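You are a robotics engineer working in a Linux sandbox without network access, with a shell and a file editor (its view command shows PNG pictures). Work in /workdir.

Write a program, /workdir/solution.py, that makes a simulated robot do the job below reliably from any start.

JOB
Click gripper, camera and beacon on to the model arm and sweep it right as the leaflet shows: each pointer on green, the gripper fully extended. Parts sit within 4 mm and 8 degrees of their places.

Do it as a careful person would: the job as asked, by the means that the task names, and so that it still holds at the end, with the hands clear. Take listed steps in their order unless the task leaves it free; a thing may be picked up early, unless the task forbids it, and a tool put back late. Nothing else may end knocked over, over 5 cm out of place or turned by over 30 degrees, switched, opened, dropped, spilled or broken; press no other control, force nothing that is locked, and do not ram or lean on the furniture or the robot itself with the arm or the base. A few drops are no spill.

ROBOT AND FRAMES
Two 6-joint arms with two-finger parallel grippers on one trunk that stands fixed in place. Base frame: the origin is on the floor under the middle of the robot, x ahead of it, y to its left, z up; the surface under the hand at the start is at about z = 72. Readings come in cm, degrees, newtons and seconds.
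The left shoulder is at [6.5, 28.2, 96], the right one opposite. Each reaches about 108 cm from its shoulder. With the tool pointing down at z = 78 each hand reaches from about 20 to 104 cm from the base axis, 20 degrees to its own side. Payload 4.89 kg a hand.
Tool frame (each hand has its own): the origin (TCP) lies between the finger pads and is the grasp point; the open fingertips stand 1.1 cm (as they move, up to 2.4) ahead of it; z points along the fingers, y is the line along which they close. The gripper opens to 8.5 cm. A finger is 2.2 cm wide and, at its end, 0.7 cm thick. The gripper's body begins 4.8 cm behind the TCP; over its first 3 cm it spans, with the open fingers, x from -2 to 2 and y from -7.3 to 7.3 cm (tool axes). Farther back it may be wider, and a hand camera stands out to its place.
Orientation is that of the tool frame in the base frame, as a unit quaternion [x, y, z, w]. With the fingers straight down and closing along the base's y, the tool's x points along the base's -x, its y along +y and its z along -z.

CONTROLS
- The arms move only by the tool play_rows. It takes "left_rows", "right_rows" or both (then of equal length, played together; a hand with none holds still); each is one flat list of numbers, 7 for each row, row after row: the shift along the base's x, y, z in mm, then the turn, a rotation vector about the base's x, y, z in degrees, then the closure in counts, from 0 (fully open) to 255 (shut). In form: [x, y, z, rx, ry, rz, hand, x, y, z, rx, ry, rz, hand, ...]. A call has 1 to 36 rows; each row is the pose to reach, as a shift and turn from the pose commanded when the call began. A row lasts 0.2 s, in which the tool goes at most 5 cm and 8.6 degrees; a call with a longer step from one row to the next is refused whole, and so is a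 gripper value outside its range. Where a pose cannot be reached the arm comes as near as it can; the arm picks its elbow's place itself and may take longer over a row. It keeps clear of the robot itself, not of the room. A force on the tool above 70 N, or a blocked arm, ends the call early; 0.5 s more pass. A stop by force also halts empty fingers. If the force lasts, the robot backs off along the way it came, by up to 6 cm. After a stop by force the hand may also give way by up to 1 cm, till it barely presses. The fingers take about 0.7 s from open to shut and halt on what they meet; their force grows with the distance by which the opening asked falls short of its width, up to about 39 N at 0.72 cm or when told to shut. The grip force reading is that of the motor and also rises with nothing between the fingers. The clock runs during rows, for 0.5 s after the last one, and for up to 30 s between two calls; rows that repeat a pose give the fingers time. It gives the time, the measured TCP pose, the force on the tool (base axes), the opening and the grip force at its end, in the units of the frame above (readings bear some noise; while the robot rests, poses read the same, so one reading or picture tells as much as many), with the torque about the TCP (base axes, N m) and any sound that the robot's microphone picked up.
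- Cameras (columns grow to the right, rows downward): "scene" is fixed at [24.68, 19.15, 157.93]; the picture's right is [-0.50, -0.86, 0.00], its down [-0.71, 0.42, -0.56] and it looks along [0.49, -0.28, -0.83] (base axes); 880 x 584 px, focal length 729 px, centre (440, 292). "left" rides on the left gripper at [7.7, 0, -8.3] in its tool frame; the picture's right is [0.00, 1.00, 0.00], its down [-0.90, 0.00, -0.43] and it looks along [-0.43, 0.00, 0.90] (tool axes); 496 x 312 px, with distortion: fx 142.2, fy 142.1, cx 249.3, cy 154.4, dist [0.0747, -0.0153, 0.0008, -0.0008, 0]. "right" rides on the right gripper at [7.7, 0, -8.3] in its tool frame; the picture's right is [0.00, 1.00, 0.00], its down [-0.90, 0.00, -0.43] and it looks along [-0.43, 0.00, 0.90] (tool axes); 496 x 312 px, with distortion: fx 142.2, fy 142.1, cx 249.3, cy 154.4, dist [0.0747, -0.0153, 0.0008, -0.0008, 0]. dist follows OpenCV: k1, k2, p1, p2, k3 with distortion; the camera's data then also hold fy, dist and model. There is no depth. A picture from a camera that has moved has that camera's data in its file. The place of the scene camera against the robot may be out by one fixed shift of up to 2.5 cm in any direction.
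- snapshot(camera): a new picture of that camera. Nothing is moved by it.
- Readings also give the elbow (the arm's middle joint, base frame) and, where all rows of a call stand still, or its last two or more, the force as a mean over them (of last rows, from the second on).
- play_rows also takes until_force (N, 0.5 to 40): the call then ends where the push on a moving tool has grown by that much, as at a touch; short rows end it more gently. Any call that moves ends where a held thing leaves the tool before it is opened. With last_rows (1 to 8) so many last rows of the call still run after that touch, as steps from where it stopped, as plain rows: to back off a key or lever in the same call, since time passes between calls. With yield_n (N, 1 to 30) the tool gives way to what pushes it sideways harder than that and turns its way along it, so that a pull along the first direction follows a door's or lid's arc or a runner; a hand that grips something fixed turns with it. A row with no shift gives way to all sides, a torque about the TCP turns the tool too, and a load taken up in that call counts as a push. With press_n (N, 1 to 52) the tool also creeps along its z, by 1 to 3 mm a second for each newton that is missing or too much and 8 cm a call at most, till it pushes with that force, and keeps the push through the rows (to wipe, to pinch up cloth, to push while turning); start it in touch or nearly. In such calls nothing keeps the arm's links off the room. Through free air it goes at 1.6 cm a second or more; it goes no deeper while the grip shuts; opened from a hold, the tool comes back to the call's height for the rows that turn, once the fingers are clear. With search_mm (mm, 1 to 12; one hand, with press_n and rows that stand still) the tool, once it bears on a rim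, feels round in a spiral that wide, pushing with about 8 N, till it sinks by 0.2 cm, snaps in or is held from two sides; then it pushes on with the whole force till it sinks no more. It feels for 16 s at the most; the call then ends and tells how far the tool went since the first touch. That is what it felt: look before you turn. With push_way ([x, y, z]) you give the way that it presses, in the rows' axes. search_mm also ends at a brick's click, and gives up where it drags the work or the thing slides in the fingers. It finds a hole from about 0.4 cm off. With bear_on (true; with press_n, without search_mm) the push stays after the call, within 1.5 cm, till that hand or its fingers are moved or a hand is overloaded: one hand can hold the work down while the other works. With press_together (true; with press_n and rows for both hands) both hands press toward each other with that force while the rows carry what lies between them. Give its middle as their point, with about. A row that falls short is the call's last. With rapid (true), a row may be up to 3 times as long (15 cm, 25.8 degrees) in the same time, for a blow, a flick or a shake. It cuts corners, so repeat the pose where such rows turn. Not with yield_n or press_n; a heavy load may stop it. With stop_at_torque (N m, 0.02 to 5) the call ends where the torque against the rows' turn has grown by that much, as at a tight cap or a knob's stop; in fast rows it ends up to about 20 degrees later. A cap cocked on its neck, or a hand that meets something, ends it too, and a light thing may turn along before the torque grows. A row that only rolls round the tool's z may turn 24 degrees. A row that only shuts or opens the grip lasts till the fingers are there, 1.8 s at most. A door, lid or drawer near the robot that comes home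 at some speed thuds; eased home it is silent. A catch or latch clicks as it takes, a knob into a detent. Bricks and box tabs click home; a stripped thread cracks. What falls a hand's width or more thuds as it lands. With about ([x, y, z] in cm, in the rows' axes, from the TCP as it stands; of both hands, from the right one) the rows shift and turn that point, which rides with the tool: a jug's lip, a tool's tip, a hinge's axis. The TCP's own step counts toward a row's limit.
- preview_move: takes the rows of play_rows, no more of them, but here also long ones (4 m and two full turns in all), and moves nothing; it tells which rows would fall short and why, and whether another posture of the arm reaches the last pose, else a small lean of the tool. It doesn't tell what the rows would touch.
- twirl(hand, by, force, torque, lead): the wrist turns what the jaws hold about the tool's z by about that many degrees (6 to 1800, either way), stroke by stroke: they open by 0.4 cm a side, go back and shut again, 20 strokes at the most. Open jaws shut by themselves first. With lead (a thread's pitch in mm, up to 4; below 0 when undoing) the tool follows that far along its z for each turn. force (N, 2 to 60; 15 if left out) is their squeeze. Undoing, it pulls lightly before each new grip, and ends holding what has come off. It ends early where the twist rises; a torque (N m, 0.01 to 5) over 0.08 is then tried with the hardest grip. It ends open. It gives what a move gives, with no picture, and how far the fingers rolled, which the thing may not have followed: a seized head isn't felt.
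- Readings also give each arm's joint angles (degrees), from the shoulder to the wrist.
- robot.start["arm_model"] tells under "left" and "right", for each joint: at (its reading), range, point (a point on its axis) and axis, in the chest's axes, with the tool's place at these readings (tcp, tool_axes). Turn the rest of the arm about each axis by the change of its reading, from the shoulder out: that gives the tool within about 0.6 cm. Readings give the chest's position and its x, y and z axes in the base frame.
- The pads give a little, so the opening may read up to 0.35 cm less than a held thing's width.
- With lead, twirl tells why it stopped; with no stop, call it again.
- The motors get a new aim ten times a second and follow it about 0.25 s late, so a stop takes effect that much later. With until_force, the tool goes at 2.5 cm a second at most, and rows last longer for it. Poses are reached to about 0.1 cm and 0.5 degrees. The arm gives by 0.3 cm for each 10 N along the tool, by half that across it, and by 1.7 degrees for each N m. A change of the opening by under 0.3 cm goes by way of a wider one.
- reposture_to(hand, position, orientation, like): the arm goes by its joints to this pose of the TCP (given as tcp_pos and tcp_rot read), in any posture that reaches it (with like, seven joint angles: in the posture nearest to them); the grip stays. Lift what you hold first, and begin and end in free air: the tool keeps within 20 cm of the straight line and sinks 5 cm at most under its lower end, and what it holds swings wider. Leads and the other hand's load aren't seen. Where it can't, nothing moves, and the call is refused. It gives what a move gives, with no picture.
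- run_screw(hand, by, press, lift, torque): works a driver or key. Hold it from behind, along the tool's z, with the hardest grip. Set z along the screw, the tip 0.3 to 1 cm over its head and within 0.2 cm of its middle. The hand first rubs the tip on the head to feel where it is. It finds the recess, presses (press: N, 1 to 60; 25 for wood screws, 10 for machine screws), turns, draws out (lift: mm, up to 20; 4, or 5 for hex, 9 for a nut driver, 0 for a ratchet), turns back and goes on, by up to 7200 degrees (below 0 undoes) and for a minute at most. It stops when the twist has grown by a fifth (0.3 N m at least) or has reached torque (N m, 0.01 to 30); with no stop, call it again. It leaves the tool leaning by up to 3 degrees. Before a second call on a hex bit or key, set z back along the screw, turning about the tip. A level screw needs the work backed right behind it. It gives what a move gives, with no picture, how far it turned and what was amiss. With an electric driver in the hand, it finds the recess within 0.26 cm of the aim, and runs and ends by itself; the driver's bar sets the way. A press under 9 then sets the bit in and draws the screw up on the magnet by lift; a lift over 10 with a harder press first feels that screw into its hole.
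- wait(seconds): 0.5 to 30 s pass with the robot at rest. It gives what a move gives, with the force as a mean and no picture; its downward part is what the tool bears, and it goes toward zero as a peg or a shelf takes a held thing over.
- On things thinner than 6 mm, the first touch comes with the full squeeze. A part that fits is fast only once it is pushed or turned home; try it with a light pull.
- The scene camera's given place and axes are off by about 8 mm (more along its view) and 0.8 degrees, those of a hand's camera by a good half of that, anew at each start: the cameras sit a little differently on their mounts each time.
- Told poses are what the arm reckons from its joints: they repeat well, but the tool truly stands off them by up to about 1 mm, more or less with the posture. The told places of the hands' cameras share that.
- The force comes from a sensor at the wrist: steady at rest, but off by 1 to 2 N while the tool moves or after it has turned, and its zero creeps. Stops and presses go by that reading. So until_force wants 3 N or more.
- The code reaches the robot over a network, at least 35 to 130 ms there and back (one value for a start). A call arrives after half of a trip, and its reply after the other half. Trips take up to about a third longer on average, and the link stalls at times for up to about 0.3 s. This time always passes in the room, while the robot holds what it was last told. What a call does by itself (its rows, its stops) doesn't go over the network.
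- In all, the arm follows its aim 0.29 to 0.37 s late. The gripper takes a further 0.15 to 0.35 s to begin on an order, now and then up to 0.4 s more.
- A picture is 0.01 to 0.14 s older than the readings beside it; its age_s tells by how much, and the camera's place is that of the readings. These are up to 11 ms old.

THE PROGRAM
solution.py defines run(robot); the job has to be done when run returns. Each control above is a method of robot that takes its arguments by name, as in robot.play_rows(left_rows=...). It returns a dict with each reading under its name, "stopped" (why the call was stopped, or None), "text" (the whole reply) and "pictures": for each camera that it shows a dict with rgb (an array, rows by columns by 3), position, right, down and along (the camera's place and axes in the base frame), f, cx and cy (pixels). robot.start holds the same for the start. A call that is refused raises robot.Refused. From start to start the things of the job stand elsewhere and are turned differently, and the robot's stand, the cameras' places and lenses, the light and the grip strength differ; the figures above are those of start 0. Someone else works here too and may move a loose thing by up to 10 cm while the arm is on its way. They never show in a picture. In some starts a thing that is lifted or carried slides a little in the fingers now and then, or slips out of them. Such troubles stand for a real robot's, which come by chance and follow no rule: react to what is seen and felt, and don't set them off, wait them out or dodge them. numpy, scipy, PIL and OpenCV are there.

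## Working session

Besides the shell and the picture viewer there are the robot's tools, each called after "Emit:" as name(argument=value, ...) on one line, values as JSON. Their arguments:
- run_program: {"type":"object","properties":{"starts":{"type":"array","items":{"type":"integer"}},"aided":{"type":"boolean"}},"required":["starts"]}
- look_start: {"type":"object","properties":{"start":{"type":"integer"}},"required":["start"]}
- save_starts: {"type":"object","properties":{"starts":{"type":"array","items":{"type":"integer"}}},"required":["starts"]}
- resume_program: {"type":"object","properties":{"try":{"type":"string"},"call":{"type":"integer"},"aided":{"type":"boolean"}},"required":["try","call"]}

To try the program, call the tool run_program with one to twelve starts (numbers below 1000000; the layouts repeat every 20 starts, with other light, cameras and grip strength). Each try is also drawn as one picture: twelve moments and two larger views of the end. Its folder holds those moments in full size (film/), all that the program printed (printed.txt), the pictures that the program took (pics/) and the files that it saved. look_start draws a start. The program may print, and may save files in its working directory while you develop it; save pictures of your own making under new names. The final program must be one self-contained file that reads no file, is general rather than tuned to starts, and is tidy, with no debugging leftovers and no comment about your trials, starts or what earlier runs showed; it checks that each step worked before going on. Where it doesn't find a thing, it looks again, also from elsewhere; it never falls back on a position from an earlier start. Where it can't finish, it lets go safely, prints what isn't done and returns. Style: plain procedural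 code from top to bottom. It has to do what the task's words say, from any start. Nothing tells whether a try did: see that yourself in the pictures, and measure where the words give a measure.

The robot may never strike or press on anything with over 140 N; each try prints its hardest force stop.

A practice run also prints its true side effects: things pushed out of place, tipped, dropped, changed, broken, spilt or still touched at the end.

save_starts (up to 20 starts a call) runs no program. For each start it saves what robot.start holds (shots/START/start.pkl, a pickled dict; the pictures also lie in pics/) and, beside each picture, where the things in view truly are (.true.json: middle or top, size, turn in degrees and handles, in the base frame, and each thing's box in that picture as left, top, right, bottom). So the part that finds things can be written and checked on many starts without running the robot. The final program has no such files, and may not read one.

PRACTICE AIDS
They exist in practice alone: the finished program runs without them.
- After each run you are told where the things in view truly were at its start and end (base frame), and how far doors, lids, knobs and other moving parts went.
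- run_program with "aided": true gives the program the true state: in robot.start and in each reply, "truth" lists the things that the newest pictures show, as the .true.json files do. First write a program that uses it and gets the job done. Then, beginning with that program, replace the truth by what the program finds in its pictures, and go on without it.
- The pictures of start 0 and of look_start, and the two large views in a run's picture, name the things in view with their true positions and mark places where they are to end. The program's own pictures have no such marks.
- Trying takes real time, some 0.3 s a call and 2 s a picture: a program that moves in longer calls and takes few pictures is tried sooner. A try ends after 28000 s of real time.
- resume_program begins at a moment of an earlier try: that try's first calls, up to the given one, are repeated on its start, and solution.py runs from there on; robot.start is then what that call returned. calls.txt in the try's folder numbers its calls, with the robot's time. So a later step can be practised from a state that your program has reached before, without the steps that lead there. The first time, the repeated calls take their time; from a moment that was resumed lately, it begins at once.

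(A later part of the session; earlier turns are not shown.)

```bash
cd /workdir; ls . w runs; cat solution.py; cat w/dev.py; cat runs/007_start1/printed.txt | cut -c1-260
```

```text
.:
pics
runs
shots
solution.py
start0
w

runs:
002_start8
003_start9
004_start9
005_start9
006_start1
007_start1

w:
__pycache__
a.png
all0.png
all1.png
all2.png
all3.png
b.png
c.png
dev.py
geo.py
kin.py
leaf0.png
model0.png
mont.py
tr.py
truth.txt
import sys; sys.path.insert(0,'/workdir/w')
from dev import *
def run(robot):
    d=Dev(robot); T=d.T; L='left'; R='right'
    d.last=robot.wait(seconds=.5); d.g[L]=130; d.sync(L); d.sync(R)
    P=np.array([67.5,1.3,0]); u=np.array([1,1,0])/2**.5; X,Yv,Z=np.eye(3)
    def J(): print('      J',[T[n]['now'] for n in('turret','upper arm','forearm','wrist','slide')],T['model gripper']['centre'])
    def arc(piv,ax,total,step):
        p0,R0=d.cmd[L]; a=0
        for k in range(int(round(abs(total)/step))):
            b=a+step*np.sign(total); ps=[]
            for t in np.linspace(a,b,4)[1:]:
                Q=Rot.from_rotvec(ax*t,degrees=True); ps.append((piv+Q.apply(p0-piv),Q*R0))
            d.path(L,ps,tag=f'arc {b}'); a=b
            d.snap(L); J()
    # turret
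    c=P+4.9*u+82.5*Z
    d.go(L,c+[0,0,18],Y(45,0),g=120)
    d.at(L,c,Y(45,0),[0,0,1.2]); d.grip(L,215)
    arc(P,Z,46,11.5)
    d.grip(L,120); d.go(L,d.cmd[L][0]+15*Z); d.snap(L); J()
    # elbow from the front
    Rf=Rot.from_rotvec([-90,0,0],degrees=True)*Y(0,90); print(Rf.as_matrix())
    c=P+13.7*Yv+82.5*Z
    d.at(L,c+[-10,0,10],Rf,[0,0,1.2]); d.at(L,c+[-6,0,0],Rf,[0,0,1.2]); d.at(L,c,Rf,[0,0,1.2]); d.grip(L,215)
    arc(P+9.5*Yv+82.5*Z,X,45,7.5)
    d.grip(L,120); d.go(L,d.cmd[L][0]-7*X); d.snap(L); J()
    # wrist
    W=P+9.5*Yv+82.5*Z+8.5*(Yv+Z)/2**.5
    c=W+7.3*(Z-Yv)/2**.5; Rw=Rot.from_rotvec([135,0,0],degrees=True)*Rf
    d.at(L,c-7*X,Rw,[0,0,1.2]); d.at(L,c,Rw,[0,0,1.2]); d.grip(L,180)
    arc(W,X,-45,7.5)
    d.grip(L,120); d.go(L,d.cmd[L][0]-7*X); d.snap(L); J()
    # shoulder
    c=P+4.9*Yv+82.5*Z
    d.at(L,c-10*X+3*Z,Rf,[0,0,1.2]); d.at(L,c-3*X,Rf,[0,0,1.2]); d.at(L,c,Rf,[0,0,1.2]); d.grip(L,215)
    arc(P+82.5*Z,X,105,15)
    d.grip(L,120); d.go(L,d.cmd[L][0]-7*X); d.snap(L); J()
    # slide
    dirv=lambda a: np.cos(np.radians(a))*Yv+np.sin(np.radians(a))*Z
    W=P+82.5*Z+9.5*dirv(105)+8.5*dirv(150); c=W+7.3*dirv(195); Rs=Rot.from_rotvec([15,0,0],degrees=True)*Rf
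    d.at(L,c-7*X,Rs,[0,0,1.2]); d.at(L,c,Rs,[0,0,1.2]); d.grip(L,180)
    for s in [.3,.6,1,2,2.6,2.9,3.1,3.3,3.5,3.7,4,4.4]:
        d.at(L,c+s*dirv(195),Rs,[0,0,1.2],tag=f'pull {s}'); d.snap(L); J()
    d.grip(L,120); d.go(L,d.cmd[L][0]-7*X); d.snap(L); J()
import numpy as np, pickle, os, sys, time
from scipy.spatial.transform import Rotation as Rot
DOWN=Rot.from_quat([0,1,0,0])
def Y(a,tilt=0): return Rot.from_euler('z',a,degrees=True)*Rot.from_euler('y',-tilt,degrees=True)*DOWN
class Dev:
    def __init__(s,robot):
        s.robot=robot; s.last=robot.start; s.shots=[]
        s.T={t['name']:t for t in robot.start.get('truth',[])}
        s.g={h:(0 if robot.start[h+'_opening']>8 else 255) for h in('left','right')}
        s.cmd={h:list(s.pose(h)) for h in('left','right')}
    def pose(s,h): return np.array(s.last[h+'_tcp_pos']),Rot.from_quat(s.last[h+'_tcp_rot'])
    def sync(s,h): s.cmd[h]=list(s.pose(h))
    def show(s,h,tag,r):
        p,R=s.pose(h); c=s.cmd[h]
        print(f"{tag} {h} t={r['t']} p={p} dp={np.round(p-c[0],2)} dr={np.round((R*c[1].inv()).as_rotvec(degrees=True),1)} F={r[h+'_ft_force']} M={r[h+'_moment']} op={r[h+'_opening']} gf={r[h+'_finger_force']} stop={r['stopped']}", {k:v for k,v in r.items() if not k.startswith(('left_','right_','chest','left j','right j')) and k not in('t','text','stopped','pictures','truth')})
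    def path(s,h,poses,g=None,hold=1,tag='go',**kw):
        if g is not None: s.g[h]=g
        poses=poses+[poses[-1]]*hold
        for k in range(0,len(poses),36):
            rows=[]; p0,R0=s.cmd[h]
            for p,R in poses[k:k+36]: rows+=list((p-p0)*10)+list((R*R0.inv()).as_rotvec(degrees=True))+[s.g[h]]
            r=s.last=s.robot.play_rows(**{h+'_rows':[float(x) for x in rows]},**kw)
            s.cmd[h]=[p,R]
            if 'truth' in r: s.T.update({t['name']:t for t in r['truth']})
            s.show(h,tag,r)
            if np.linalg.norm(s.pose(h)[0]-p)>.8 and np.linalg.norm(r[h+'_ft_force'])<6 and not r['stopped']: print('SHORT'); s.sync(h); break
            if r['stopped'] or 'press_n' in kw or 'yield_n' in kw: s.sync(h); break
        return r
    def go(s,h,p=None,R=None,g=None,v=3,w=7,**kw):
        p0,R0=s.cmd[h]
        p=p0 if p is None else np.array(p,float); R=R0 if R is None else R
        d=p-p0; rv=(R*R0.inv()).as_rotvec(degrees=True)
        n=int(max(1,np.ceil(np.linalg.norm(d)/v),np.ceil(np.linalg.norm(rv)/w)))
        return s.path(h,[(p0+d*i/n,Rot.from_rotvec(rv*i/n,degrees=True)*R0) for i in range(1,n+1)],g,**kw)
    def grip(s,h,g): return s.path(h,[tuple(s.cmd[h])],g,hold=2,tag='grip')
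    def snap(s,c,tag=''):
        r=s.robot.snapshot(camera=c)
        if 'truth' in r: s.T.update({t['name']:t for t in r['truth']})
        s.shots.append(dict(cam=c,tag=tag,pic=r['pictures'][c],truth=r.get('truth'),state={k:v for k,v in s.last.items() if k not in('text','pictures','truth')}))
        pickle.dump(s.shots,open('shots.pkl','wb')); return r
    def at(s,h,target,R,loc,**kw):
        return s.go(h,np.array(target)-R.apply(loc),R,**kw)
    def tr(s,*names):
        for n in names:
            t=s.T.get(n,{}); print('   TRUE',n,{k:v for k,v in t.items() if k in('centre','yaw','tilt','now','foot_top_z','size')})
go left t=80.1 p=[ 70.96   4.82 100.51] dp=[-0.    0.06  0.01] dr=[0.1 0.  0. ] F=[-0.2, -1.0, -1.8] M=[0.12, -0.03, -0.01] op=4.48 gf=0.1 stop=None {}
go left t=82.2 p=[70.95  4.8  83.74] dp=[-0.01  0.04  0.04] dr=[0.1 0.1 0. ] F=[-0.1, -1.2, -1.9] M=[0.14, -0.01, 0.0] op=4.48 gf=0.0 stop=None {}
grip left t=84.0 p=[70.94  4.81 83.76] dp=[-0.02  0.05  0.06] dr=[0.1 0.1 0. ] F=[-0.5, -1.2, -1.8] M=[0.33, -0.19, 0.03] op=2.28 gf=28.3 stop=None {}
arc 11.5 left t=85.5 p=[70.21  5.41 83.74] dp=[0.01 0.02 0.04] dr=[ 0.1  0.1 -0.2] F=[2.8, -1.3, -2.0] M=[0.15, -0.15, -0.08] op=2.28 gf=27.9 stop=None {}
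      J [-33.8, -90.0, -0.0, 89.6, -0.0] [77.5, 16.3, 89.5]
arc 23.0 left t=87.0 p=[69.35  5.86 83.72] dp=[0.01 0.02 0.02] dr=[ 0.   0.2 -0.3] F=[1.0, -0.1, -2.7] M=[0.25, -0.25, -0.15] op=2.28 gf=28.3 stop=None {}
      J [-22.5, -90.0, -0.0, 89.6, -0.0] [74.4, 18.0, 89.5]
arc 34.5 left t=88.5 p=[68.42  6.17 83.74] dp=[0.03 0.05 0.04] dr=[ 0.   0.2 -0.2] F=[3.1, -0.3, -2.9] M=[0.27, -0.16, -0.07] op=2.28 gf=27.7 stop=None {}
      J [-11.0, -90.0, -0.0, 89.6, -0.0] [70.9, 19.0, 89.5]
arc 46.0 left t=90.0 p=[67.49  6.24 83.71] dp=[0.08 0.04 0.01] dr=[ 0.   0.  -0.7] F=[2.3, -0.4, -3.3] M=[0.23, 0.18, -0.27] op=2.28 gf=27.9 stop=None {}
      J [0.0, -90.0, -0.0, 89.6, -0.0] [67.5, 19.4, 89.5]
grip left t=92.0 p=[67.38  6.23 83.74] dp=[-0.03  0.03  0.04] dr=[ 0.   0.  -0.2] F=[0.1, -1.8, -3.8] M=[0.26, 0.03, -0.04] op=4.52 gf=0.0 stop=None {}
go left t=93.8 p=[67.37  6.23 98.72] dp=[-0.04  0.03  0.02] dr=[-0.2  0.2 -0.2] F=[0.4, -1.9, -3.6] M=[0.24, 0.08, -0.04] op=4.52 gf=0.0 stop=None {}
      J [0.0, -90.0, -0.0, 89.6, -0.0] [67.5, 19.4, 89.5]
[[-2.22044605e-16  0.00000000e+00  1.00000000e+00]
 [-1.00000000e+00  2.22044605e-16 -2.22044605e-16]
 [-2.22044605e-16 -1.00000000e+00  0.00000000e+00]]
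go left t=97.3 p=[56.25 15.02 92.54] dp=[-0.05  0.02  0.04] dr=[ 0.3  0.3 -0.2] F=[-5.0, -7.3, 1.7] M=[0.03, 0.17, 0.97] op=4.52 gf=0.1 stop=None {}
go left t=99.5 p=[57.66 14.97 87.69] dp=[-2.64 -0.03  5.19] dr=[ 0.3  0.3 -0.2] F=[-4.4, -6.4, 1.5] M=[0.04, 0.14, 0.82] op=4.52 gf=0.0 stop=stopped in row 5 (left hand): the arm was blocked (forearm on something outside); the commanded pose is now the measure
go left t=101.3 p=[57.92 14.84 87.85] dp=[-8.38 -0.16  5.35] dr=[ 0.4  0.5 -0.3] F=[-4.1, -6.1, 1.7] M=[0.06, 0.17, 0.79] op=4.52 gf=0.0 stop=stopped in row 3 (left hand): the arm was blocked (forearm on something outside); the commanded pose is now the measur
grip left t=103.0 p=[57.92 14.84 87.85] dp=[0. 0. 0.] dr=[0. 0. 0.] F=[-4.1, -6.5, 1.4] M=[0.05, 0.14, 0.86] op=1.31 gf=0.2 stop=None {'hardest press of base, trunk or arm so far': '48 N', 'stops so far': 2}
arc 7.5 left t=104.4 p=[57.92 14.17 88.36] dp=[0.   0.06 0.03] dr=[ 0.1 -0.1  0.1] F=[-5.0, -5.4, 2.2] M=[0.05, 0.26, 0.71] op=1.31 gf=0.2 stop=None {'hardest press of base, trunk or arm so far': '48 N', 'stops so far': 2}
      J [0.0, -90.0, -0.0, 89.6, -0.0] [67.5, 19.4, 89.5]
arc 15.0 left t=105.9 p=[57.94 13.34 88.73] dp=[0.02 0.02 0.02] dr=[ 0.  -0.1  0.1] F=[-5.4, -4.9, 3.1] M=[0.03, 0.39, 0.63] op=1.31 gf=0.1 stop=None {'hardest press of base, trunk or arm so far': '48 N', 'stops so far': 2}
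      J [0.0, -90.0, -0.0, 89.6, -0.0] [67.5, 19.4, 89.5]
arc 22.5 left t=107.5 p=[57.94 12.48 89.01] dp=[ 0.02 -0.01  0.02] dr=[ 0.1  0.  -0. ] F=[-5.9, -4.3, 3.7] M=[0.03, 0.45, 0.53] op=1.31 gf=0.1 stop=None {'hardest press of base, trunk or arm so far': '48 N', 'stops so far': 2}
      J [0.0, -90.0, -0.0, 89.6, -0.0] [67.5, 19.4, 89.5]
arc 30.0 left t=109.0 p=[57.95 11.71 89.12] dp=[ 0.03  0.09 -0.03] dr=[0.  0.  0.1] F=[-6.7, -3.8, 5.0] M=[0.02, 0.66, 0.47] op=1.31 gf=0.0 stop=None {'hardest press of base, trunk or arm so far': '48 N', 'stops so far': 2}
      J [0.0, -90.0, -0.0, 89.6, -0.0] [67.5, 19.4, 89.5]
arc 37.5 left t=110.5 p=[57.91 10.75 89.18] dp=[-0.01  0.   -0.02] dr=[-0.2  0.  -0.1] F=[-6.2, -3.9, 4.7] M=[-0.01, 0.62, 0.48] op=1.31 gf=0.0 stop=None {'hardest press of base, trunk or arm so far': '48 N', 'stops so far': 2}
      J [0.0, -90.0, -0.0, 89.6, -0.0] [67.5, 19.4, 89.5]
arc 45.0 left t=112.0 p=[57.93  9.92 89.17] dp=[0.01 0.05 0.03] dr=[-0.2  0.2 -0. ] F=[-7.3, -3.5, 5.5] M=[0.02, 0.74, 0.43] op=1.31 gf=0.0 stop=None {'hardest press of base, trunk or arm so far': '48 N', 'stops so far': 2}
      J [0.0, -90.0, -0.0, 89.6, -0.0] [67.5, 19.4, 89.5]
grip left t=113.9 p=[57.94  9.92 89.18] dp=[0.02 0.05 0.04] dr=[-0.2  0.2 -0. ] F=[-7.0, -3.8, 5.7] M=[0.02, 0.75, 0.45] op=4.52 gf=0.0 stop=None {'hardest press of base, trunk or arm so far': '48 N', 'stops so far': 2}
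go left t=115.4 p=[50.94  9.98 89.16] dp=[0.02 0.11 0.02] dr=[-0.2  0.1 -0.2] F=[-6.7, -3.2, 4.9] M=[0.02, 0.63, 0.39] op=4.52 gf=0.0 stop=None {'hardest press of base, trunk or arm so far': '48 N', 'stops so far': 2}
      J [0.0, -90.0, -0.0, 89.6, -0.0] [67.5, 19.4, 89.5]
go left t=118.9 p=[59.28 11.73 93.68] dp=[-0.02  0.08  0.01] dr=[ 0.1 -0.  -0. ] F=[-9.0, 2.6, 10.0] M=[-0.05, 1.38, -0.41] op=4.52 gf=0.1 stop=None {'hardest press of base, trunk or arm so far': '48 N', 'stops so far': 2}
go left t=120.4 p=[66.31 11.7  93.65] dp=[ 0.01  0.05 -0.02] dr=[-0.   0.1 -0. ] F=[-9.3, 2.9, 10.4] M=[-0.03, 1.44, -0.47] op=4.52 gf=0.0 stop=None {'hardest press of base, trunk or arm so far': '48 N', 'stops so far': 2}
grip left t=122.2 p=[66.3  11.69 93.66] dp=[ 0.    0.04 -0.01] dr=[-0.   0.1 -0. ] F=[-8.4, 3.1, 10.4] M=[-0.04, 1.45, -0.49] op=2.53 gf=0.1 stop=None {'hardest press of base, trunk or arm so far': '48 N', 'stops so far': 2}
arc -7.5 left t=123.7 p=[66.33 12.37 94.3 ] dp=[ 0.03  0.   -0.  ] dr=[0.1 0.1 0.1] F=[-9.2, 2.1, 9.8] M=[-0.05, 1.38, -0.36] op=2.53 gf=0.0 stop=None {'hardest press of base, trunk or arm so far': '48 N', 'stops so far': 2}
      J [0.0, -90.0, -0.0, 89.6, -0.0] [67.5, 19.4, 89.5]
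arc -15.0 left t=125.2 p=[66.3  13.16 94.86] dp=[ 0.   -0.    0.03] dr=[ 0.1 -0.   0.1] F=[-8.5, 1.7, 9.7] M=[-0.05, 1.37, -0.3] op=2.53 gf=0.0 stop=None {'hardest press of base, trunk or arm so far': '48 N', 'stops so far': 2}
      J [0.0, -90.0, -0.0, 89.6, -0.0] [67.5, 19.4, 89.5]
arc -22.5 left t=126.7 p=[66.35 14.01 95.3 ] dp=[ 0.05 -0.01  0.05] dr=[-0.1  0.1  0.1] F=[-9.0, 1.1, 10.0] M=[-0.03, 1.39, -0.22] op=2.53 gf=0.0 stop=None {'hardest press of base, trunk or arm so far': '48 N', 'stops so far': 2}
      J [0.0, -90.0, -0.0, 89.6, -0.0] [67.5, 19.4, 89.5]
arc -30.0 left t=128.2 p=[66.29 14.91 95.54] dp=[-0.01 -0.01 -0.02] dr=[-0.1  0.1  0.1] F=[-8.3, 0.7, 9.4] M=[-0.01, 1.31, -0.17] op=2.53 gf=0.1 stop=None {'hardest press of base, trunk or arm so far': '48 N', 'stops so far': 2}
      J [0.0, -90.0, -0.0, 89.6, -0.0] [67.5, 19.4, 89.5]
arc -37.5 left t=129.8 p=[66.33 15.89 95.77] dp=[0.03 0.03 0.02] dr=[0.  0.1 0.2] F=[-8.6, -0.1, 9.0] M=[-0.02, 1.23, -0.06] op=2.53 gf=0.0 stop=None {'hardest press of base, trunk or arm so far': '48 N', 'stops so far': 2}
      J [0.0, -90.0, -0.0, 89.6, -0.0] [67.5, 19.4, 89.5]
arc -45.0 left t=131.3 p=[66.29 16.83 95.82] dp=[-0.01  0.02  0.01] dr=[0.1 0.2 0.2] F=[-8.5, -0.2, 8.3] M=[-0.03, 1.13, -0.04] op=2.53 gf=0.1 stop=None {'hardest press of base, trunk or arm so far': '48 N', 'stops so far': 2}
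      J [0.0, -90.0, -0.0, 89.6, -0.0] [67.5, 19.4, 89.5]
grip left t=133.1 p=[66.29 16.82 95.83] dp=[-0.01  0.01  0.02] dr=[0.1 0.2 0.2] F=[-8.6, -0.3, 8.3] M=[-0.01, 1.12, -0.03] op=4.52 gf=0.0 stop=None {'hardest press of base, trunk or arm so far': '48 N', 'stops so far': 2}
go left t=134.7 p=[59.31 16.88 95.83] dp=[0.01 0.07 0.02] dr=[0.1 0.2 0.1] F=[-8.6, -0.1, 8.4] M=[0.0, 1.15, -0.05] op=4.52 gf=0.0 stop=None {'hardest press of base, trunk or arm so far': '48 N', 'stops so far': 2}
      J [0.0, -90.0, -0.0, 89.6, -0.0] [67.5, 19.4, 89.5]
go left t=137.7 p=[56.83  8.21 87.51] dp=[0.53 2.01 2.01] dr=[17.  -0.1  0.3] F=[-5.9, -5.5, 2.7] M=[0.01, 0.32, 0.71] op=4.52 gf=0.1 stop=stopped in row 13 (left hand): the arm was blocked; the commanded pose is now the measured one {'the left forearm leant o
go left t=139.4 p=[56.09  8.2  88.42] dp=[-7.21  2.    5.92] dr=[16.3 -0.1  0.3] F=[-5.9, -5.7, 3.1] M=[0.04, 0.37, 0.74] op=4.52 gf=0.1 stop=stopped in row 2 (left hand): the arm was blocked (forearm on something outside); the commanded pose is now the measur
go left t=141.2 p=[56.56  7.89 88.83] dp=[-9.74  1.69  6.33] dr=[14.8 -0.2  0.3] F=[-5.4, -5.6, 2.6] M=[0.03, 0.33, 0.73] op=4.52 gf=0.1 stop=stopped in row 3 (left hand): the arm was blocked (forearm on something outside); the commanded pose is now the measur
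grip left t=143.1 p=[56.55  7.89 88.83] dp=[-0.01  0.    0.  ] dr=[-0.1 -0.  -0.1] F=[-5.7, -5.4, 3.0] M=[0.02, 0.38, 0.69] op=1.31 gf=0.0 stop=None {'hardest press of base, trunk or arm so far': '57 N', 'stops so far': 5}
arc 15 left t=144.5 p=[56.55  6.01 90.28] dp=[-0.01 -0.02 -0.04] dr=[-0.1 -0.1 -0.1] F=[-6.8, -4.2, 4.2] M=[0.03, 0.57, 0.53] op=1.31 gf=0.0 stop=None {'hardest press of base, trunk or arm so far': '57 N', 'stops so far': 5}
      J [0.0, -90.0, -0.0, 89.6, -0.0] [67.5, 19.4, 89.5]
arc 30 left t=146.0 p=[56.55  3.82 91.28] dp=[-0.01 -0.02  0.  ] dr=[0. 0. 0.] F=[-7.7, -3.3, 4.8] M=[0.01, 0.63, 0.4] op=1.31 gf=0.0 stop=None {'hardest press of base, trunk or arm so far': '57 N', 'stops so far': 5}
      J [0.0, -90.0, -0.0, 89.6, -0.0] [67.5, 19.4, 89.5]
arc 45 left t=147.6 p=[56.55  1.5  91.59] dp=[-0.01  0.02 -0.05] dr=[-0.1 -0.3 -0. ] F=[-8.2, -2.2, 6.2] M=[0.0, 0.86, 0.24] op=1.31 gf=0.0 stop=None {'hardest press of base, trunk or arm so far': '57 N', 'stops so far': 5}
      J [0.0, -90.0, -0.0, 89.6, -0.0] [67.5, 19.4, 89.5]
arc 60 left t=149.1 p=[56.52 -0.93 91.37] dp=[-0.04 -0.04 -0.  ] dr=[-0.1 -0.1 -0.1] F=[-8.0, -1.2, 7.7] M=[0.0, 1.07, 0.13] op=1.31 gf=0.0 stop=None {'hardest press of base, trunk or arm so far': '57 N', 'stops so far': 5}
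      J [0.0, -90.0, -0.0, 89.6, -0.0] [67.5, 19.4, 89.5]
arc 75 left t=150.6 p=[56.55 -3.12 90.52] dp=[-0.01 -0.01  0.02] dr=[-0.   0.1 -0.1] F=[-8.7, 0.4, 8.3] M=[-0.02, 1.14, -0.14] op=1.31 gf=0.0 stop=None {'hardest press of base, trunk or arm so far': '57 N', 'stops so far': 5}
      J [0.0, -90.0, -0.0, 89.6, -0.0] [67.5, 19.4, 89.5]
arc 90 left t=152.2 p=[56.57 -5.04 89.06] dp=[ 0.01 -0.01 -0.03] dr=[0.  0.1 0. ] F=[-9.2, 1.4, 9.8] M=[-0.03, 1.4, -0.27] op=1.31 gf=0.0 stop=None {'hardest press of base, trunk or arm so far': '57 N', 'stops so far': 5}
      J [0.0, -90.0, -0.0, 89.6, -0.0] [67.5, 19.4, 89.5]
arc 105 left t=154.2 p=[56.2  -5.69 89.89] dp=[-0.36  0.83  2.66] dr=[-9.1 -0.3 -0.1] F=[-9.1, 1.1, 9.4] M=[-0.02, 1.31, -0.2] op=1.31 gf=0.1 stop=stopped in row 4 (left hand): the arm was blocked (forearm on something outside); the commanded pose is now the m
      J [0.0, -90.0, -0.0, 89.6, -0.0] [67.5, 19.4, 89.5]
grip left t=155.9 p=[56.2  -5.7  89.91] dp=[ 0.   -0.01  0.02] dr=[0. 0. 0.] F=[-9.5, 0.8, 9.1] M=[-0.04, 1.3, -0.18] op=4.52 gf=0.1 stop=None {'hardest press of base, trunk or arm so far': '57 N', 'stops so far': 6}
go left t=157.3 p=[49.22 -5.71 89.87] dp=[ 0.02 -0.02 -0.02] dr=[ 0.1 -0.   0.1] F=[-8.9, 0.9, 9.8] M=[-0.01, 1.41, -0.18] op=4.52 gf=0.1 stop=None {'hardest press of base, trunk or arm so far': '57 N', 'stops so far': 6}
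      J [0.0, -90.0, -0.0, 89.6, -0.0] [67.5, 19.4, 89.5]
go left t=161.1 p=[ 59.33 -15.6   94.05] dp=[ 0.03 -0.03  0.01] dr=[-0.   0.   0.1] F=[-5.7, -5.3, 2.9] M=[0.01, 0.37, 0.69] op=4.52 gf=0.1 stop=None {'hardest press of base, trunk or arm so far': '57 N', 'stops so far': 6}
go left t=162.5 p=[ 64.71 -15.63  94.03] dp=[-1.59 -0.06 -0.01] dr=[ 0.6  2.8 -0. ] F=[-45.9, -0.1, 6.4] M=[0.3, 2.12, 0.84] op=4.71 gf=6.2 stop=None {'hardest press of base, trunk or arm so far': '57 N', 'stops so far': 6}
grip left t=163.5 p=[ 65.02 -15.67  94.09] dp=[-1.28 -0.1   0.05] dr=[ 0.4  2.9 -0.3] F=[-7.4, -4.1, 5.1] M=[0.09, 0.41, 0.57] op=2.53 gf=0.1 stop=stopped in row 1 (left hand): the force on the tool passed its limit at 70 N (the readings are from after the sto
pull 0.3 left t=165.2 p=[ 64.76 -15.69  93.84] dp=[-1.54  0.17 -0.12] dr=[1.  1.7 0. ] F=[-42.6, 8.1, 2.9] M=[0.57, 1.91, 0.44] op=2.64 gf=6.6 stop=None {'hardest press of base, trunk or arm so far': '57 N', 'stops so far': '7, the hardest at 70 N'}
      J [0.0, -90.0, -0.0, 89.6, -0.0] [67.5, 19.4, 89.5]
pull 0.6 left t=166.3 p=[ 64.77 -15.82  93.9 ] dp=[-1.53  0.33  0.02] dr=[ 1.3  1.8 -0.3] F=[-45.0, 13.9, 5.8] M=[0.78, 2.04, 0.32] op=2.64 gf=5.6 stop=None {'hardest press of base, trunk or arm so far': '57 N', 'stops so far': '7, the hardest at 70 N'}
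      J [0.0, -90.0, -0.0, 89.6, -0.0] [67.5, 19.4, 89.5]
pull 1 left t=167.6 p=[ 64.93 -16.37  94.17] dp=[-1.37  0.17  0.39] dr=[ 1.3  2.3 -0.6] F=[-9.4, -4.1, 8.5] M=[0.15, 0.65, 0.67] op=2.83 gf=0.0 stop=stopped in row 2 (left hand): the force on the tool passed its limit at 70 N (the readings are from after the s
      J [0.0, -90.0, -0.0, 89.6, -0.0] [67.5, 19.4, 89.5]
pull 2 left t=168.7 p=[ 65.45 -17.18  94.18] dp=[-0.85  0.32  0.66] dr=[-0.1  1.9 -0.9] F=[-10.5, -2.0, 10.2] M=[0.2, 0.66, 0.66] op=2.03 gf=0.1 stop=stopped in row 2 (left hand): the force on the tool passed its limit at 70 N (the readings are from after the 
      J [0.0, -90.0, -0.0, 89.6, -0.0] [67.5, 19.4, 89.5]
pull 2.6 left t=170.5 p=[ 65.62 -17.59  94.36] dp=[-0.68  0.49  1.  ] dr=[ 0.5  1.7 -0.1] F=[-25.5, 10.2, 33.5] M=[0.77, 2.25, 0.38] op=2.28 gf=0.0 stop=None {'hardest press of base, trunk or arm so far': '57 N', 'stops so far': '9, the hardest at 70 N'}
      J [0.0, -90.0, -0.0, 89.6, -0.0] [67.5, 19.4, 89.5]
pull 2.9 left t=171.6 p=[ 65.62 -17.78  94.35] dp=[-0.68  0.59  1.06] dr=[ 0.8  1.8 -0.3] F=[-26.8, 14.8, 34.0] M=[1.02, 2.32, 0.2] op=2.32 gf=0.0 stop=None {'hardest press of base, trunk or arm so far': '57 N', 'stops so far': '9, the hardest at 70 N'}
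      J [0.0, -90.0, -0.0, 89.6, -0.0] [67.5, 19.4, 89.5]
pull 3.1 left t=172.7 p=[ 65.6  -17.99  94.36] dp=[-0.7   0.58  1.13] dr=[ 1.   1.9 -0.3] F=[-27.6, 15.9, 35.4] M=[1.05, 2.34, 0.1] op=2.28 gf=0.0 stop=None {'hardest press of base, trunk or arm so far': '57 N', 'stops so far': '9, the hardest at 70 N'}
      J [0.0, -90.0, -0.0, 89.6, -0.0] [67.5, 19.4, 89.5]
pull 3.3 left t=173.8 p=[ 65.6  -18.24  94.31] dp=[-0.7   0.52  1.13] dr=[ 0.8  1.9 -0.3] F=[-26.6, 13.4, 35.7] M=[0.97, 2.31, 0.03] op=2.24 gf=0.0 stop=None {'hardest press of base, trunk or arm so far': '57 N', 'stops so far': '9, the hardest at 70 N'}
      J [0.0, -90.0, -0.0, 89.6, -0.0] [67.5, 19.4, 89.5]
pull 3.5 left t=175.0 p=[ 65.58 -18.3   94.35] dp=[-0.72  0.65  1.22] dr=[ 1.   2.  -0.4] F=[-27.4, 17.6, 36.8] M=[1.12, 2.37, 0.03] op=2.28 gf=0.1 stop=None {'hardest press of base, trunk or arm so far': '57 N', 'stops so far': '9, the hardest at 70 N'}
      J [0.0, -90.0, -0.0, 89.6, -0.0] [67.5, 19.4, 89.5]
pull 3.7 left t=176.3 p=[ 65.57 -18.47  94.3 ] dp=[-0.73  0.68  1.22] dr=[ 1.1  2.1 -0.4] F=[-28.0, 17.6, 38.5] M=[1.13, 2.42, 0.01] op=2.24 gf=0.0 stop=None {'hardest press of base, trunk or arm so far': '57 N', 'stops so far': '9, the hardest at 70 N'}
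      J [0.0, -90.0, -0.0, 89.6, -0.0] [67.5, 19.4, 89.5]
pull 4 left t=177.4 p=[ 65.53 -18.74  94.29] dp=[-0.77  0.69  1.29] dr=[ 1.1  2.1 -0.4] F=[-27.9, 19.4, 38.8] M=[1.23, 2.39, -0.04] op=2.24 gf=0.0 stop=None {'hardest press of base, trunk or arm so far': '57 N', 'stops so far': '9, the hardest at 70 N'}
      J [0.0, -90.0, -0.0, 89.6, -0.0] [67.5, 19.4, 89.5]
pull 4.4 left t=178.6 p=[ 65.49 -19.08  94.24] dp=[-0.81  0.74  1.34] dr=[ 0.9  2.  -0.5] F=[-27.3, 19.5, 41.3] M=[1.21, 2.5, 0.05] op=2.2 gf=0.1 stop=None {'hardest press of base, trunk or arm so far': '57 N', 'stops so far': '9, the hardest at 70 N'}
      J [0.0, -90.0, -0.0, 89.6, -0.0] [67.5, 19.4, 89.5]
grip left t=184.7 p=[ 65.8  -19.27  95.01] dp=[-0.5   0.55  2.11] dr=[ 0.2  2.3 -0.6] F=[-18.0, 10.0, 58.7] M=[1.07, 2.82, 0.05] op=3.91 gf=0.1 stop=None {'hardest press of base, trunk or arm so far': '57 N', 'stops so far': '9, the hardest at 70 N'}
go left t=186.1 p=[ 59.37 -19.85  92.75] dp=[ 0.07 -0.03 -0.15] dr=[-0.1 -0.6  0. ] F=[-5.4, -5.2, 2.4] M=[0.0, 0.28, 0.69] op=4.52 gf=0.0 stop=None {'hardest press of base, trunk or arm so far': '57 N', 'stops so far': '9, the hardest at 70 N'}
      J [0.0, -90.0, -0.0, 89.6, -0.0] [67.5, 19.4, 89.5]
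```

View /workdir/start0/pics/000_scene.png

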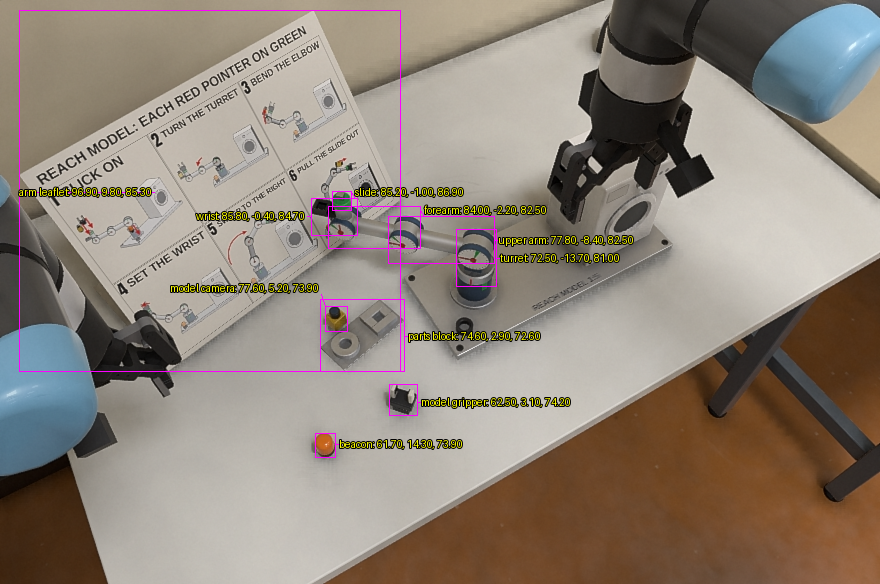

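```bash
cd /workdir; ls runs/007_start1 runs/007_start1/film; cat w/kin.py w/geo.py w/mont.py w/tr.py; python3 -c "
import pickle,json
s=pickle.load(open('shots/1/start.pkl','rb'))
print(s.keys()); print(json.dumps(s['arm_model']))
"; cat shots/1/pics/*scene*.true.json | head -c 5000
```

```text
runs/007_start1:
calls.txt
film
film.png
pics
printed.txt
shots.pkl
solution.py

runs/007_start1/film:
00_0s.png
01_19s.png
02_30s.png
03_51s.png
04_62s.png
05_78s.png
06_90s.png
07_109s.png
08_122s.png
09_146s.png
10_163s.png
11_186s.png
import numpy as np,pickle
from scipy.spatial.transform import Rotation as Rot
from scipy.optimize import least_squares
st=pickle.load(open('/workdir/shots/0/start.pkl','rb'))
AM=st['arm_model']; CH=np.array([0,0,96.])
IDX=[0,1,3,4,5,6]
def fk(h,q,full=False):
    m=AM[h]; R=np.eye(3); t=np.zeros(3); pts=[]
    for j,i in enumerate(IDX):
        a=np.array(m['axis'][i]);a/=np.linalg.norm(a); p=np.array(m['point'][i])
        pts.append(R@p+t+CH)
        Ri=Rot.from_rotvec(a*np.radians(q[j]-m['at'][i])).as_matrix()
        t=t+R@(p-Ri@p); R=R@Ri
    P=R@np.array(m['tcp'])+t+CH; A=R@np.array(m['tool_axes']).T
    return (P,A,pts) if full else (P,A)
def ik(h,P,A,q0=None):
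    if q0 is None: q0=np.array([AM[h]['at'][i] for i in IDX])
    def f(q):
        p,a=fk(h,q); return np.r_[p-P,20*Rot.from_matrix(a@A.T).as_rotvec()]
    lo=[AM[h]['range'][i][0] for i in IDX];hi=[AM[h]['range'][i][1] for i in IDX]
    r=least_squares(f,np.clip(q0,np.array(lo)+.1,np.array(hi)-.1),bounds=(lo,hi))
    return r.x,np.linalg.norm(r.fun)
DOWN=Rot.from_quat([0,1,0,0])
def Y(a,tilt=0): return (Rot.from_euler('z',a,degrees=True)*Rot.from_euler('y',-tilt,degrees=True)*DOWN).as_matrix()
if __name__=='__main__':
    print(Y(0,20))
    for z in [74,86,88,92]:
        for x in np.arange(94,100,.25):
            q,e=ik('left',np.array([x,42,z]),Y(0))
            if e>0.02: print(z,x-6-.25,np.round(q));break
    for T in [(72.5,-13.7),(77.5,-3.7),(77.5,1.3),(72.5,-18.7),(77.5,-23.7),(77.5,-13.7),(67.5,-18.7)]:
        S=np.array([T[0]+14.8,T[1]+14.8,86.8])
        o=str(T)
        for h in['left','right']:
          for hd in (45,-45):
            o+=f'\n   {h} {hd} '
            for t in [0,5,10,15,20,30]:
                q,e=ik(h,S,Y(hd,t)); o+=f' {t}:'+(f'{q[2]:3.0f}' if e<.02 else ' --')
        print(o)
import numpy as np,cv2,pickle
from scipy.spatial.transform import Rotation as Rot
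def proj(pic,X,he=None):
    A=np.array([pic['right'],pic['down'],pic['along']],float); c=np.array(pic['position'],float)
    Xc=(np.asarray(X,float)-c)@A.T
    if he is not None: Xc=Rot.from_rotvec(np.radians(he[3:])).apply((Xc-he[:3]).reshape(-1,3),inverse=True).reshape(Xc.shape)
    x=Xc[...,0]/Xc[...,2];y=Xc[...,1]/Xc[...,2]
    if pic.get('dist') is not None:
        k1,k2,p1,p2,k3=pic['dist']; r=x*x+y*y; s=1+r*(k1+r*(k2+r*k3))
        x,y=x*s+2*p1*x*y+p2*(r+2*x*x),y*s+p1*(r+2*y*y)+2*p2*x*y
    return np.stack([pic['cx']+pic['f']*x,pic['cy']+pic.get('fy',pic['f'])*y],-1)
def rect(pic,o,a,b,ra,rb,res=60,he=None,grid=1.0,gain=1):
    A,B=np.meshgrid(np.arange(ra[0],ra[1],1/res),np.arange(rb[1],rb[0],-1/res))
    X=np.array(o)+A[...,None]*np.array(a)+B[...,None]*np.array(b)
    uv=proj(pic,X,he).astype(np.float32)-.5
    im=cv2.remap(pic['rgb'],uv[...,0],uv[...,1],cv2.INTER_CUBIC)
    im=(255*(im/255.)**gain).astype(np.uint8)
    for x in np.arange(np.ceil(ra[0]/grid)*grid,ra[1],grid):
        for y in np.arange(np.ceil(rb[0]/grid)*grid,rb[1],grid):
            cv2.drawMarker(im,(int(round((x-ra[0])*res)),int(round((rb[1]-y)*res))),(255,0,255) if abs(x)>1e-6 and abs(y)>1e-6 else (0,255,255),cv2.MARKER_CROSS,7)
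    return im
import sys
from PIL import Image
def mont(files,out,cols=3,crop=None,scale=1):
    ims=[Image.open(f).convert('RGB') if isinstance(f,str) else Image.fromarray(f) for f in files]
    if crop: ims=[i.crop(crop) for i in ims]
    ims=[i.resize((int(i.width*scale),int(i.height*scale)),Image.BICUBIC) for i in ims]
    w=max(i.width for i in ims);h=max(i.height for i in ims)
    W=Image.new('RGB',(w*cols,h*((len(ims)+cols-1)//cols)))
    for k,i in enumerate(ims): W.paste(i,((k%cols)*w,(k//cols)*h))
    W.save(out)
import json,pickle,numpy as np
def truth(s):
    T={}
    for c in ['scene','left','right']:
        for t in json.load(open(f'/workdir/shots/{s}/pics/000_{c}.true.json'))['things']: T[t['name']]=t
    return T
if __name__=='__main__':
  names=set()
  for s in range(20):
    T=truth(s); names|=set(T)
    p=np.array(T['turret']['pivot'][:2])
    o=f"{s:2d} T{p} "
    for n,k in [('beacon','B'),('model gripper','G'),('model camera','C'),('parts block','P'),('arm leaflet','L')]:
        if n in T: o+=f"{k}({T[n]['centre'][0]-p[0]:5.1f},{T[n]['centre'][1]-p[1]:5.1f},{T[n]['foot_top_z'][0]},{T[n]['yaw']:4.0f}) "
    print(o)
  print(names)
  for s in range(20):
    st=pickle.load(open(f'/workdir/shots/{s}/start.pkl','rb'))
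    print(s,[ (st['pictures'][c]['f'],st['pictures'][c]['rgb'].shape[:2],st['pictures'][c]['cx'],st['pictures'][c]['cy'],st['pictures'][c].get('dist')) for c in ['left']],st['pictures']['right']['f'],st['pictures']['scene']['rgb'].shape[:2], np.round(st['pictures']['left']['position']-np.array(st['left_tcp_pos']),2),np.round(st['pictures']['left']['along'],2),st['left_tcp_rot'])
dict_keys(['stopped', 'text', 't', 'left_tcp_pos', 'left_tcp_rot', 'left_ft_force', 'left_moment', 'left_opening', 'left_finger_force', 'left_joint angles', 'left_elbow', 'right_tcp_pos', 'right_tcp_rot', 'right_ft_force', 'right_moment', 'right_opening', 'right_finger_force', 'right_joint angles', 'right_elbow', 'chest position', 'chest axes', 'pictures', 'arm_model'])
{"left": {"at": [-14.26, -5.6, 0.0, 112.27, 106.6, 90.05, -14.22], "range": [[-170.0, 170.0], [-95.0, 112.0], [0.0, 0.0], [2.0, 164.0], [-66.0, 273.0], [-170.0, 170.0], [-175.0, 175.0]], "point": [[6.0, 42.0, 0.0], [9.4, 28.62, 0.0], [9.4, 28.62, 0.0], [2.15, 40.3, 42.3], [38.55, 49.55, 31.06], [41.68, 37.24, 31.06], [51.36, 39.71, 21.04]], "axis": [[0.0, 0.0, -1.0], [-0.2463, 0.9692, 0.0], [0.0, 0.0, 0.0], [-0.2463, 0.9692, 0.0], [0.2463, -0.9692, 0.0], [0.9692, 0.2463, -0.0011], [0.0013, -0.0006, 1.0]], "slides": [false, false, false, false, false, false, false], "tcp": [51.34, 39.72, 6.84], "tool_axes": [[-1.0, -0.0006, 0.0013], [-0.0006, 1.0, 0.0006], [-0.0013, 0.0006, -1.0]]}, "right": {"at": [13.68, 27.05, 0.0, 79.41, 106.48, 89.94, 13.67], "range": [[-170.0, 170.0], [-95.0, 112.0], [0.0, 0.0], [2.0, 164.0], [-66.0, 273.0], [-170.0, 170.0], [-175.0, 175.0]], "point": [[6.0, -42.0, 0.0], [2.74, -28.59, 0.0], [2.74, -28.59, 0.0], [24.62, -36.75, 37.85], [61.14, -27.85, 26.74], [58.14, -15.51, 26.74], [67.85, -13.14, 16.75]], "axis":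 [[0.0, 0.0, 1.0], [-0.2366, 0.9716, 0.0], [0.0, 0.0, 0.0], [-0.2366, 0.9716, 0.0], [0.2366, -0.9716, 0.0], [-0.9716, -0.2366, -0.0004], [0.0001, 0.0011, -1.0]], "slides": [false, false, false, false, false, false, false], "tcp": [67.86, -13.12, 2.54], "tool_axes": [[-1.0, -0.0002, -0.0001], [-0.0002, 1.0, 0.0011], [0.0001, 0.0011, -1.0]]}}
{"time_s": 0.0, "things": [{"name": "beacon", "centre": [76.1, 21.6, 73.9], "size": [2.3, 2.3, 3.8], "yaw": 85.0, "tilt": 0, "foot_top_z": [72.0, 75.8], "box": [364, 429, 384, 454]}, {"name": "model gripper", "centre": [63.3, 12.9, 74.2], "size": [2.2, 3.0, 4.4], "yaw": 27.0, "tilt": 0, "foot_top_z": [72.0, 76.4], "box": [481, 387, 503, 423]}, {"name": "model camera", "centre": [71.2, 26.0, 73.9], "size": [2.2, 2.0, 3.8], "yaw": -16.0, "tilt": 0, "foot_top_z": [72.0, 75.8], "box": [389, 471, 413, 500]}, {"name": "turret", "centre": [67.5, 1.3, 81.0], "moves": "turns", "axis": [0.0, 0.0, 1.0], "pivot": [67.5, 1.3, 78.0], "now": -45.0, "shut_open": [-45.0, 0.0], "box": [463, 266, 506, 324]}, {"name": "upper arm", "centre": [72.8, 6.6, 82.5], "moves": "turns", "axis": [0.71, -0.71, 0.0], "pivot": [67.5, 1.3, 82.5], "now": -90.0, "shut_open": [-90.0, 45.0], "box": [399, 271, 499, 338]}, {"name": "slide", "centre": [80.2, 14.0, 86.9], "moves": "slides", "axis": [0.0, 0.0, 1.0], "now": -0.0, "shut_open": [0.0, 3.0], "box": [343, 313, 364, 335]}, {"name": "forearm", "centre": [79.0, 12.8, 82.5], "moves": "turns", "axis": [0.71, -0.71, 0.0], "pivot": [74.2, 8.0, 82.5], "now": -0.0, "shut_open": [0.0, 110.0], "box": [340, 302, 433, 365]}, {"name": "wrist", "centre": [80.8, 14.6, 84.7], "moves": "turns", "axis": [0.71, -0.71, 0.0], "pivot": [80.2, 14.0, 82.5], "now": 90.0, "shut_open": [-30.0, 90.0], "box": [319, 330, 369, 359]}, {"name": "parts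 block", "centre": [63.5, 27.3, 72.6], "size": [11.0, 5.0, 1.2], "yaw": -90.0, "tilt": 0, "foot_top_z": [72.0, 73.2], "box": [427, 470, 493, 570]}]}
```

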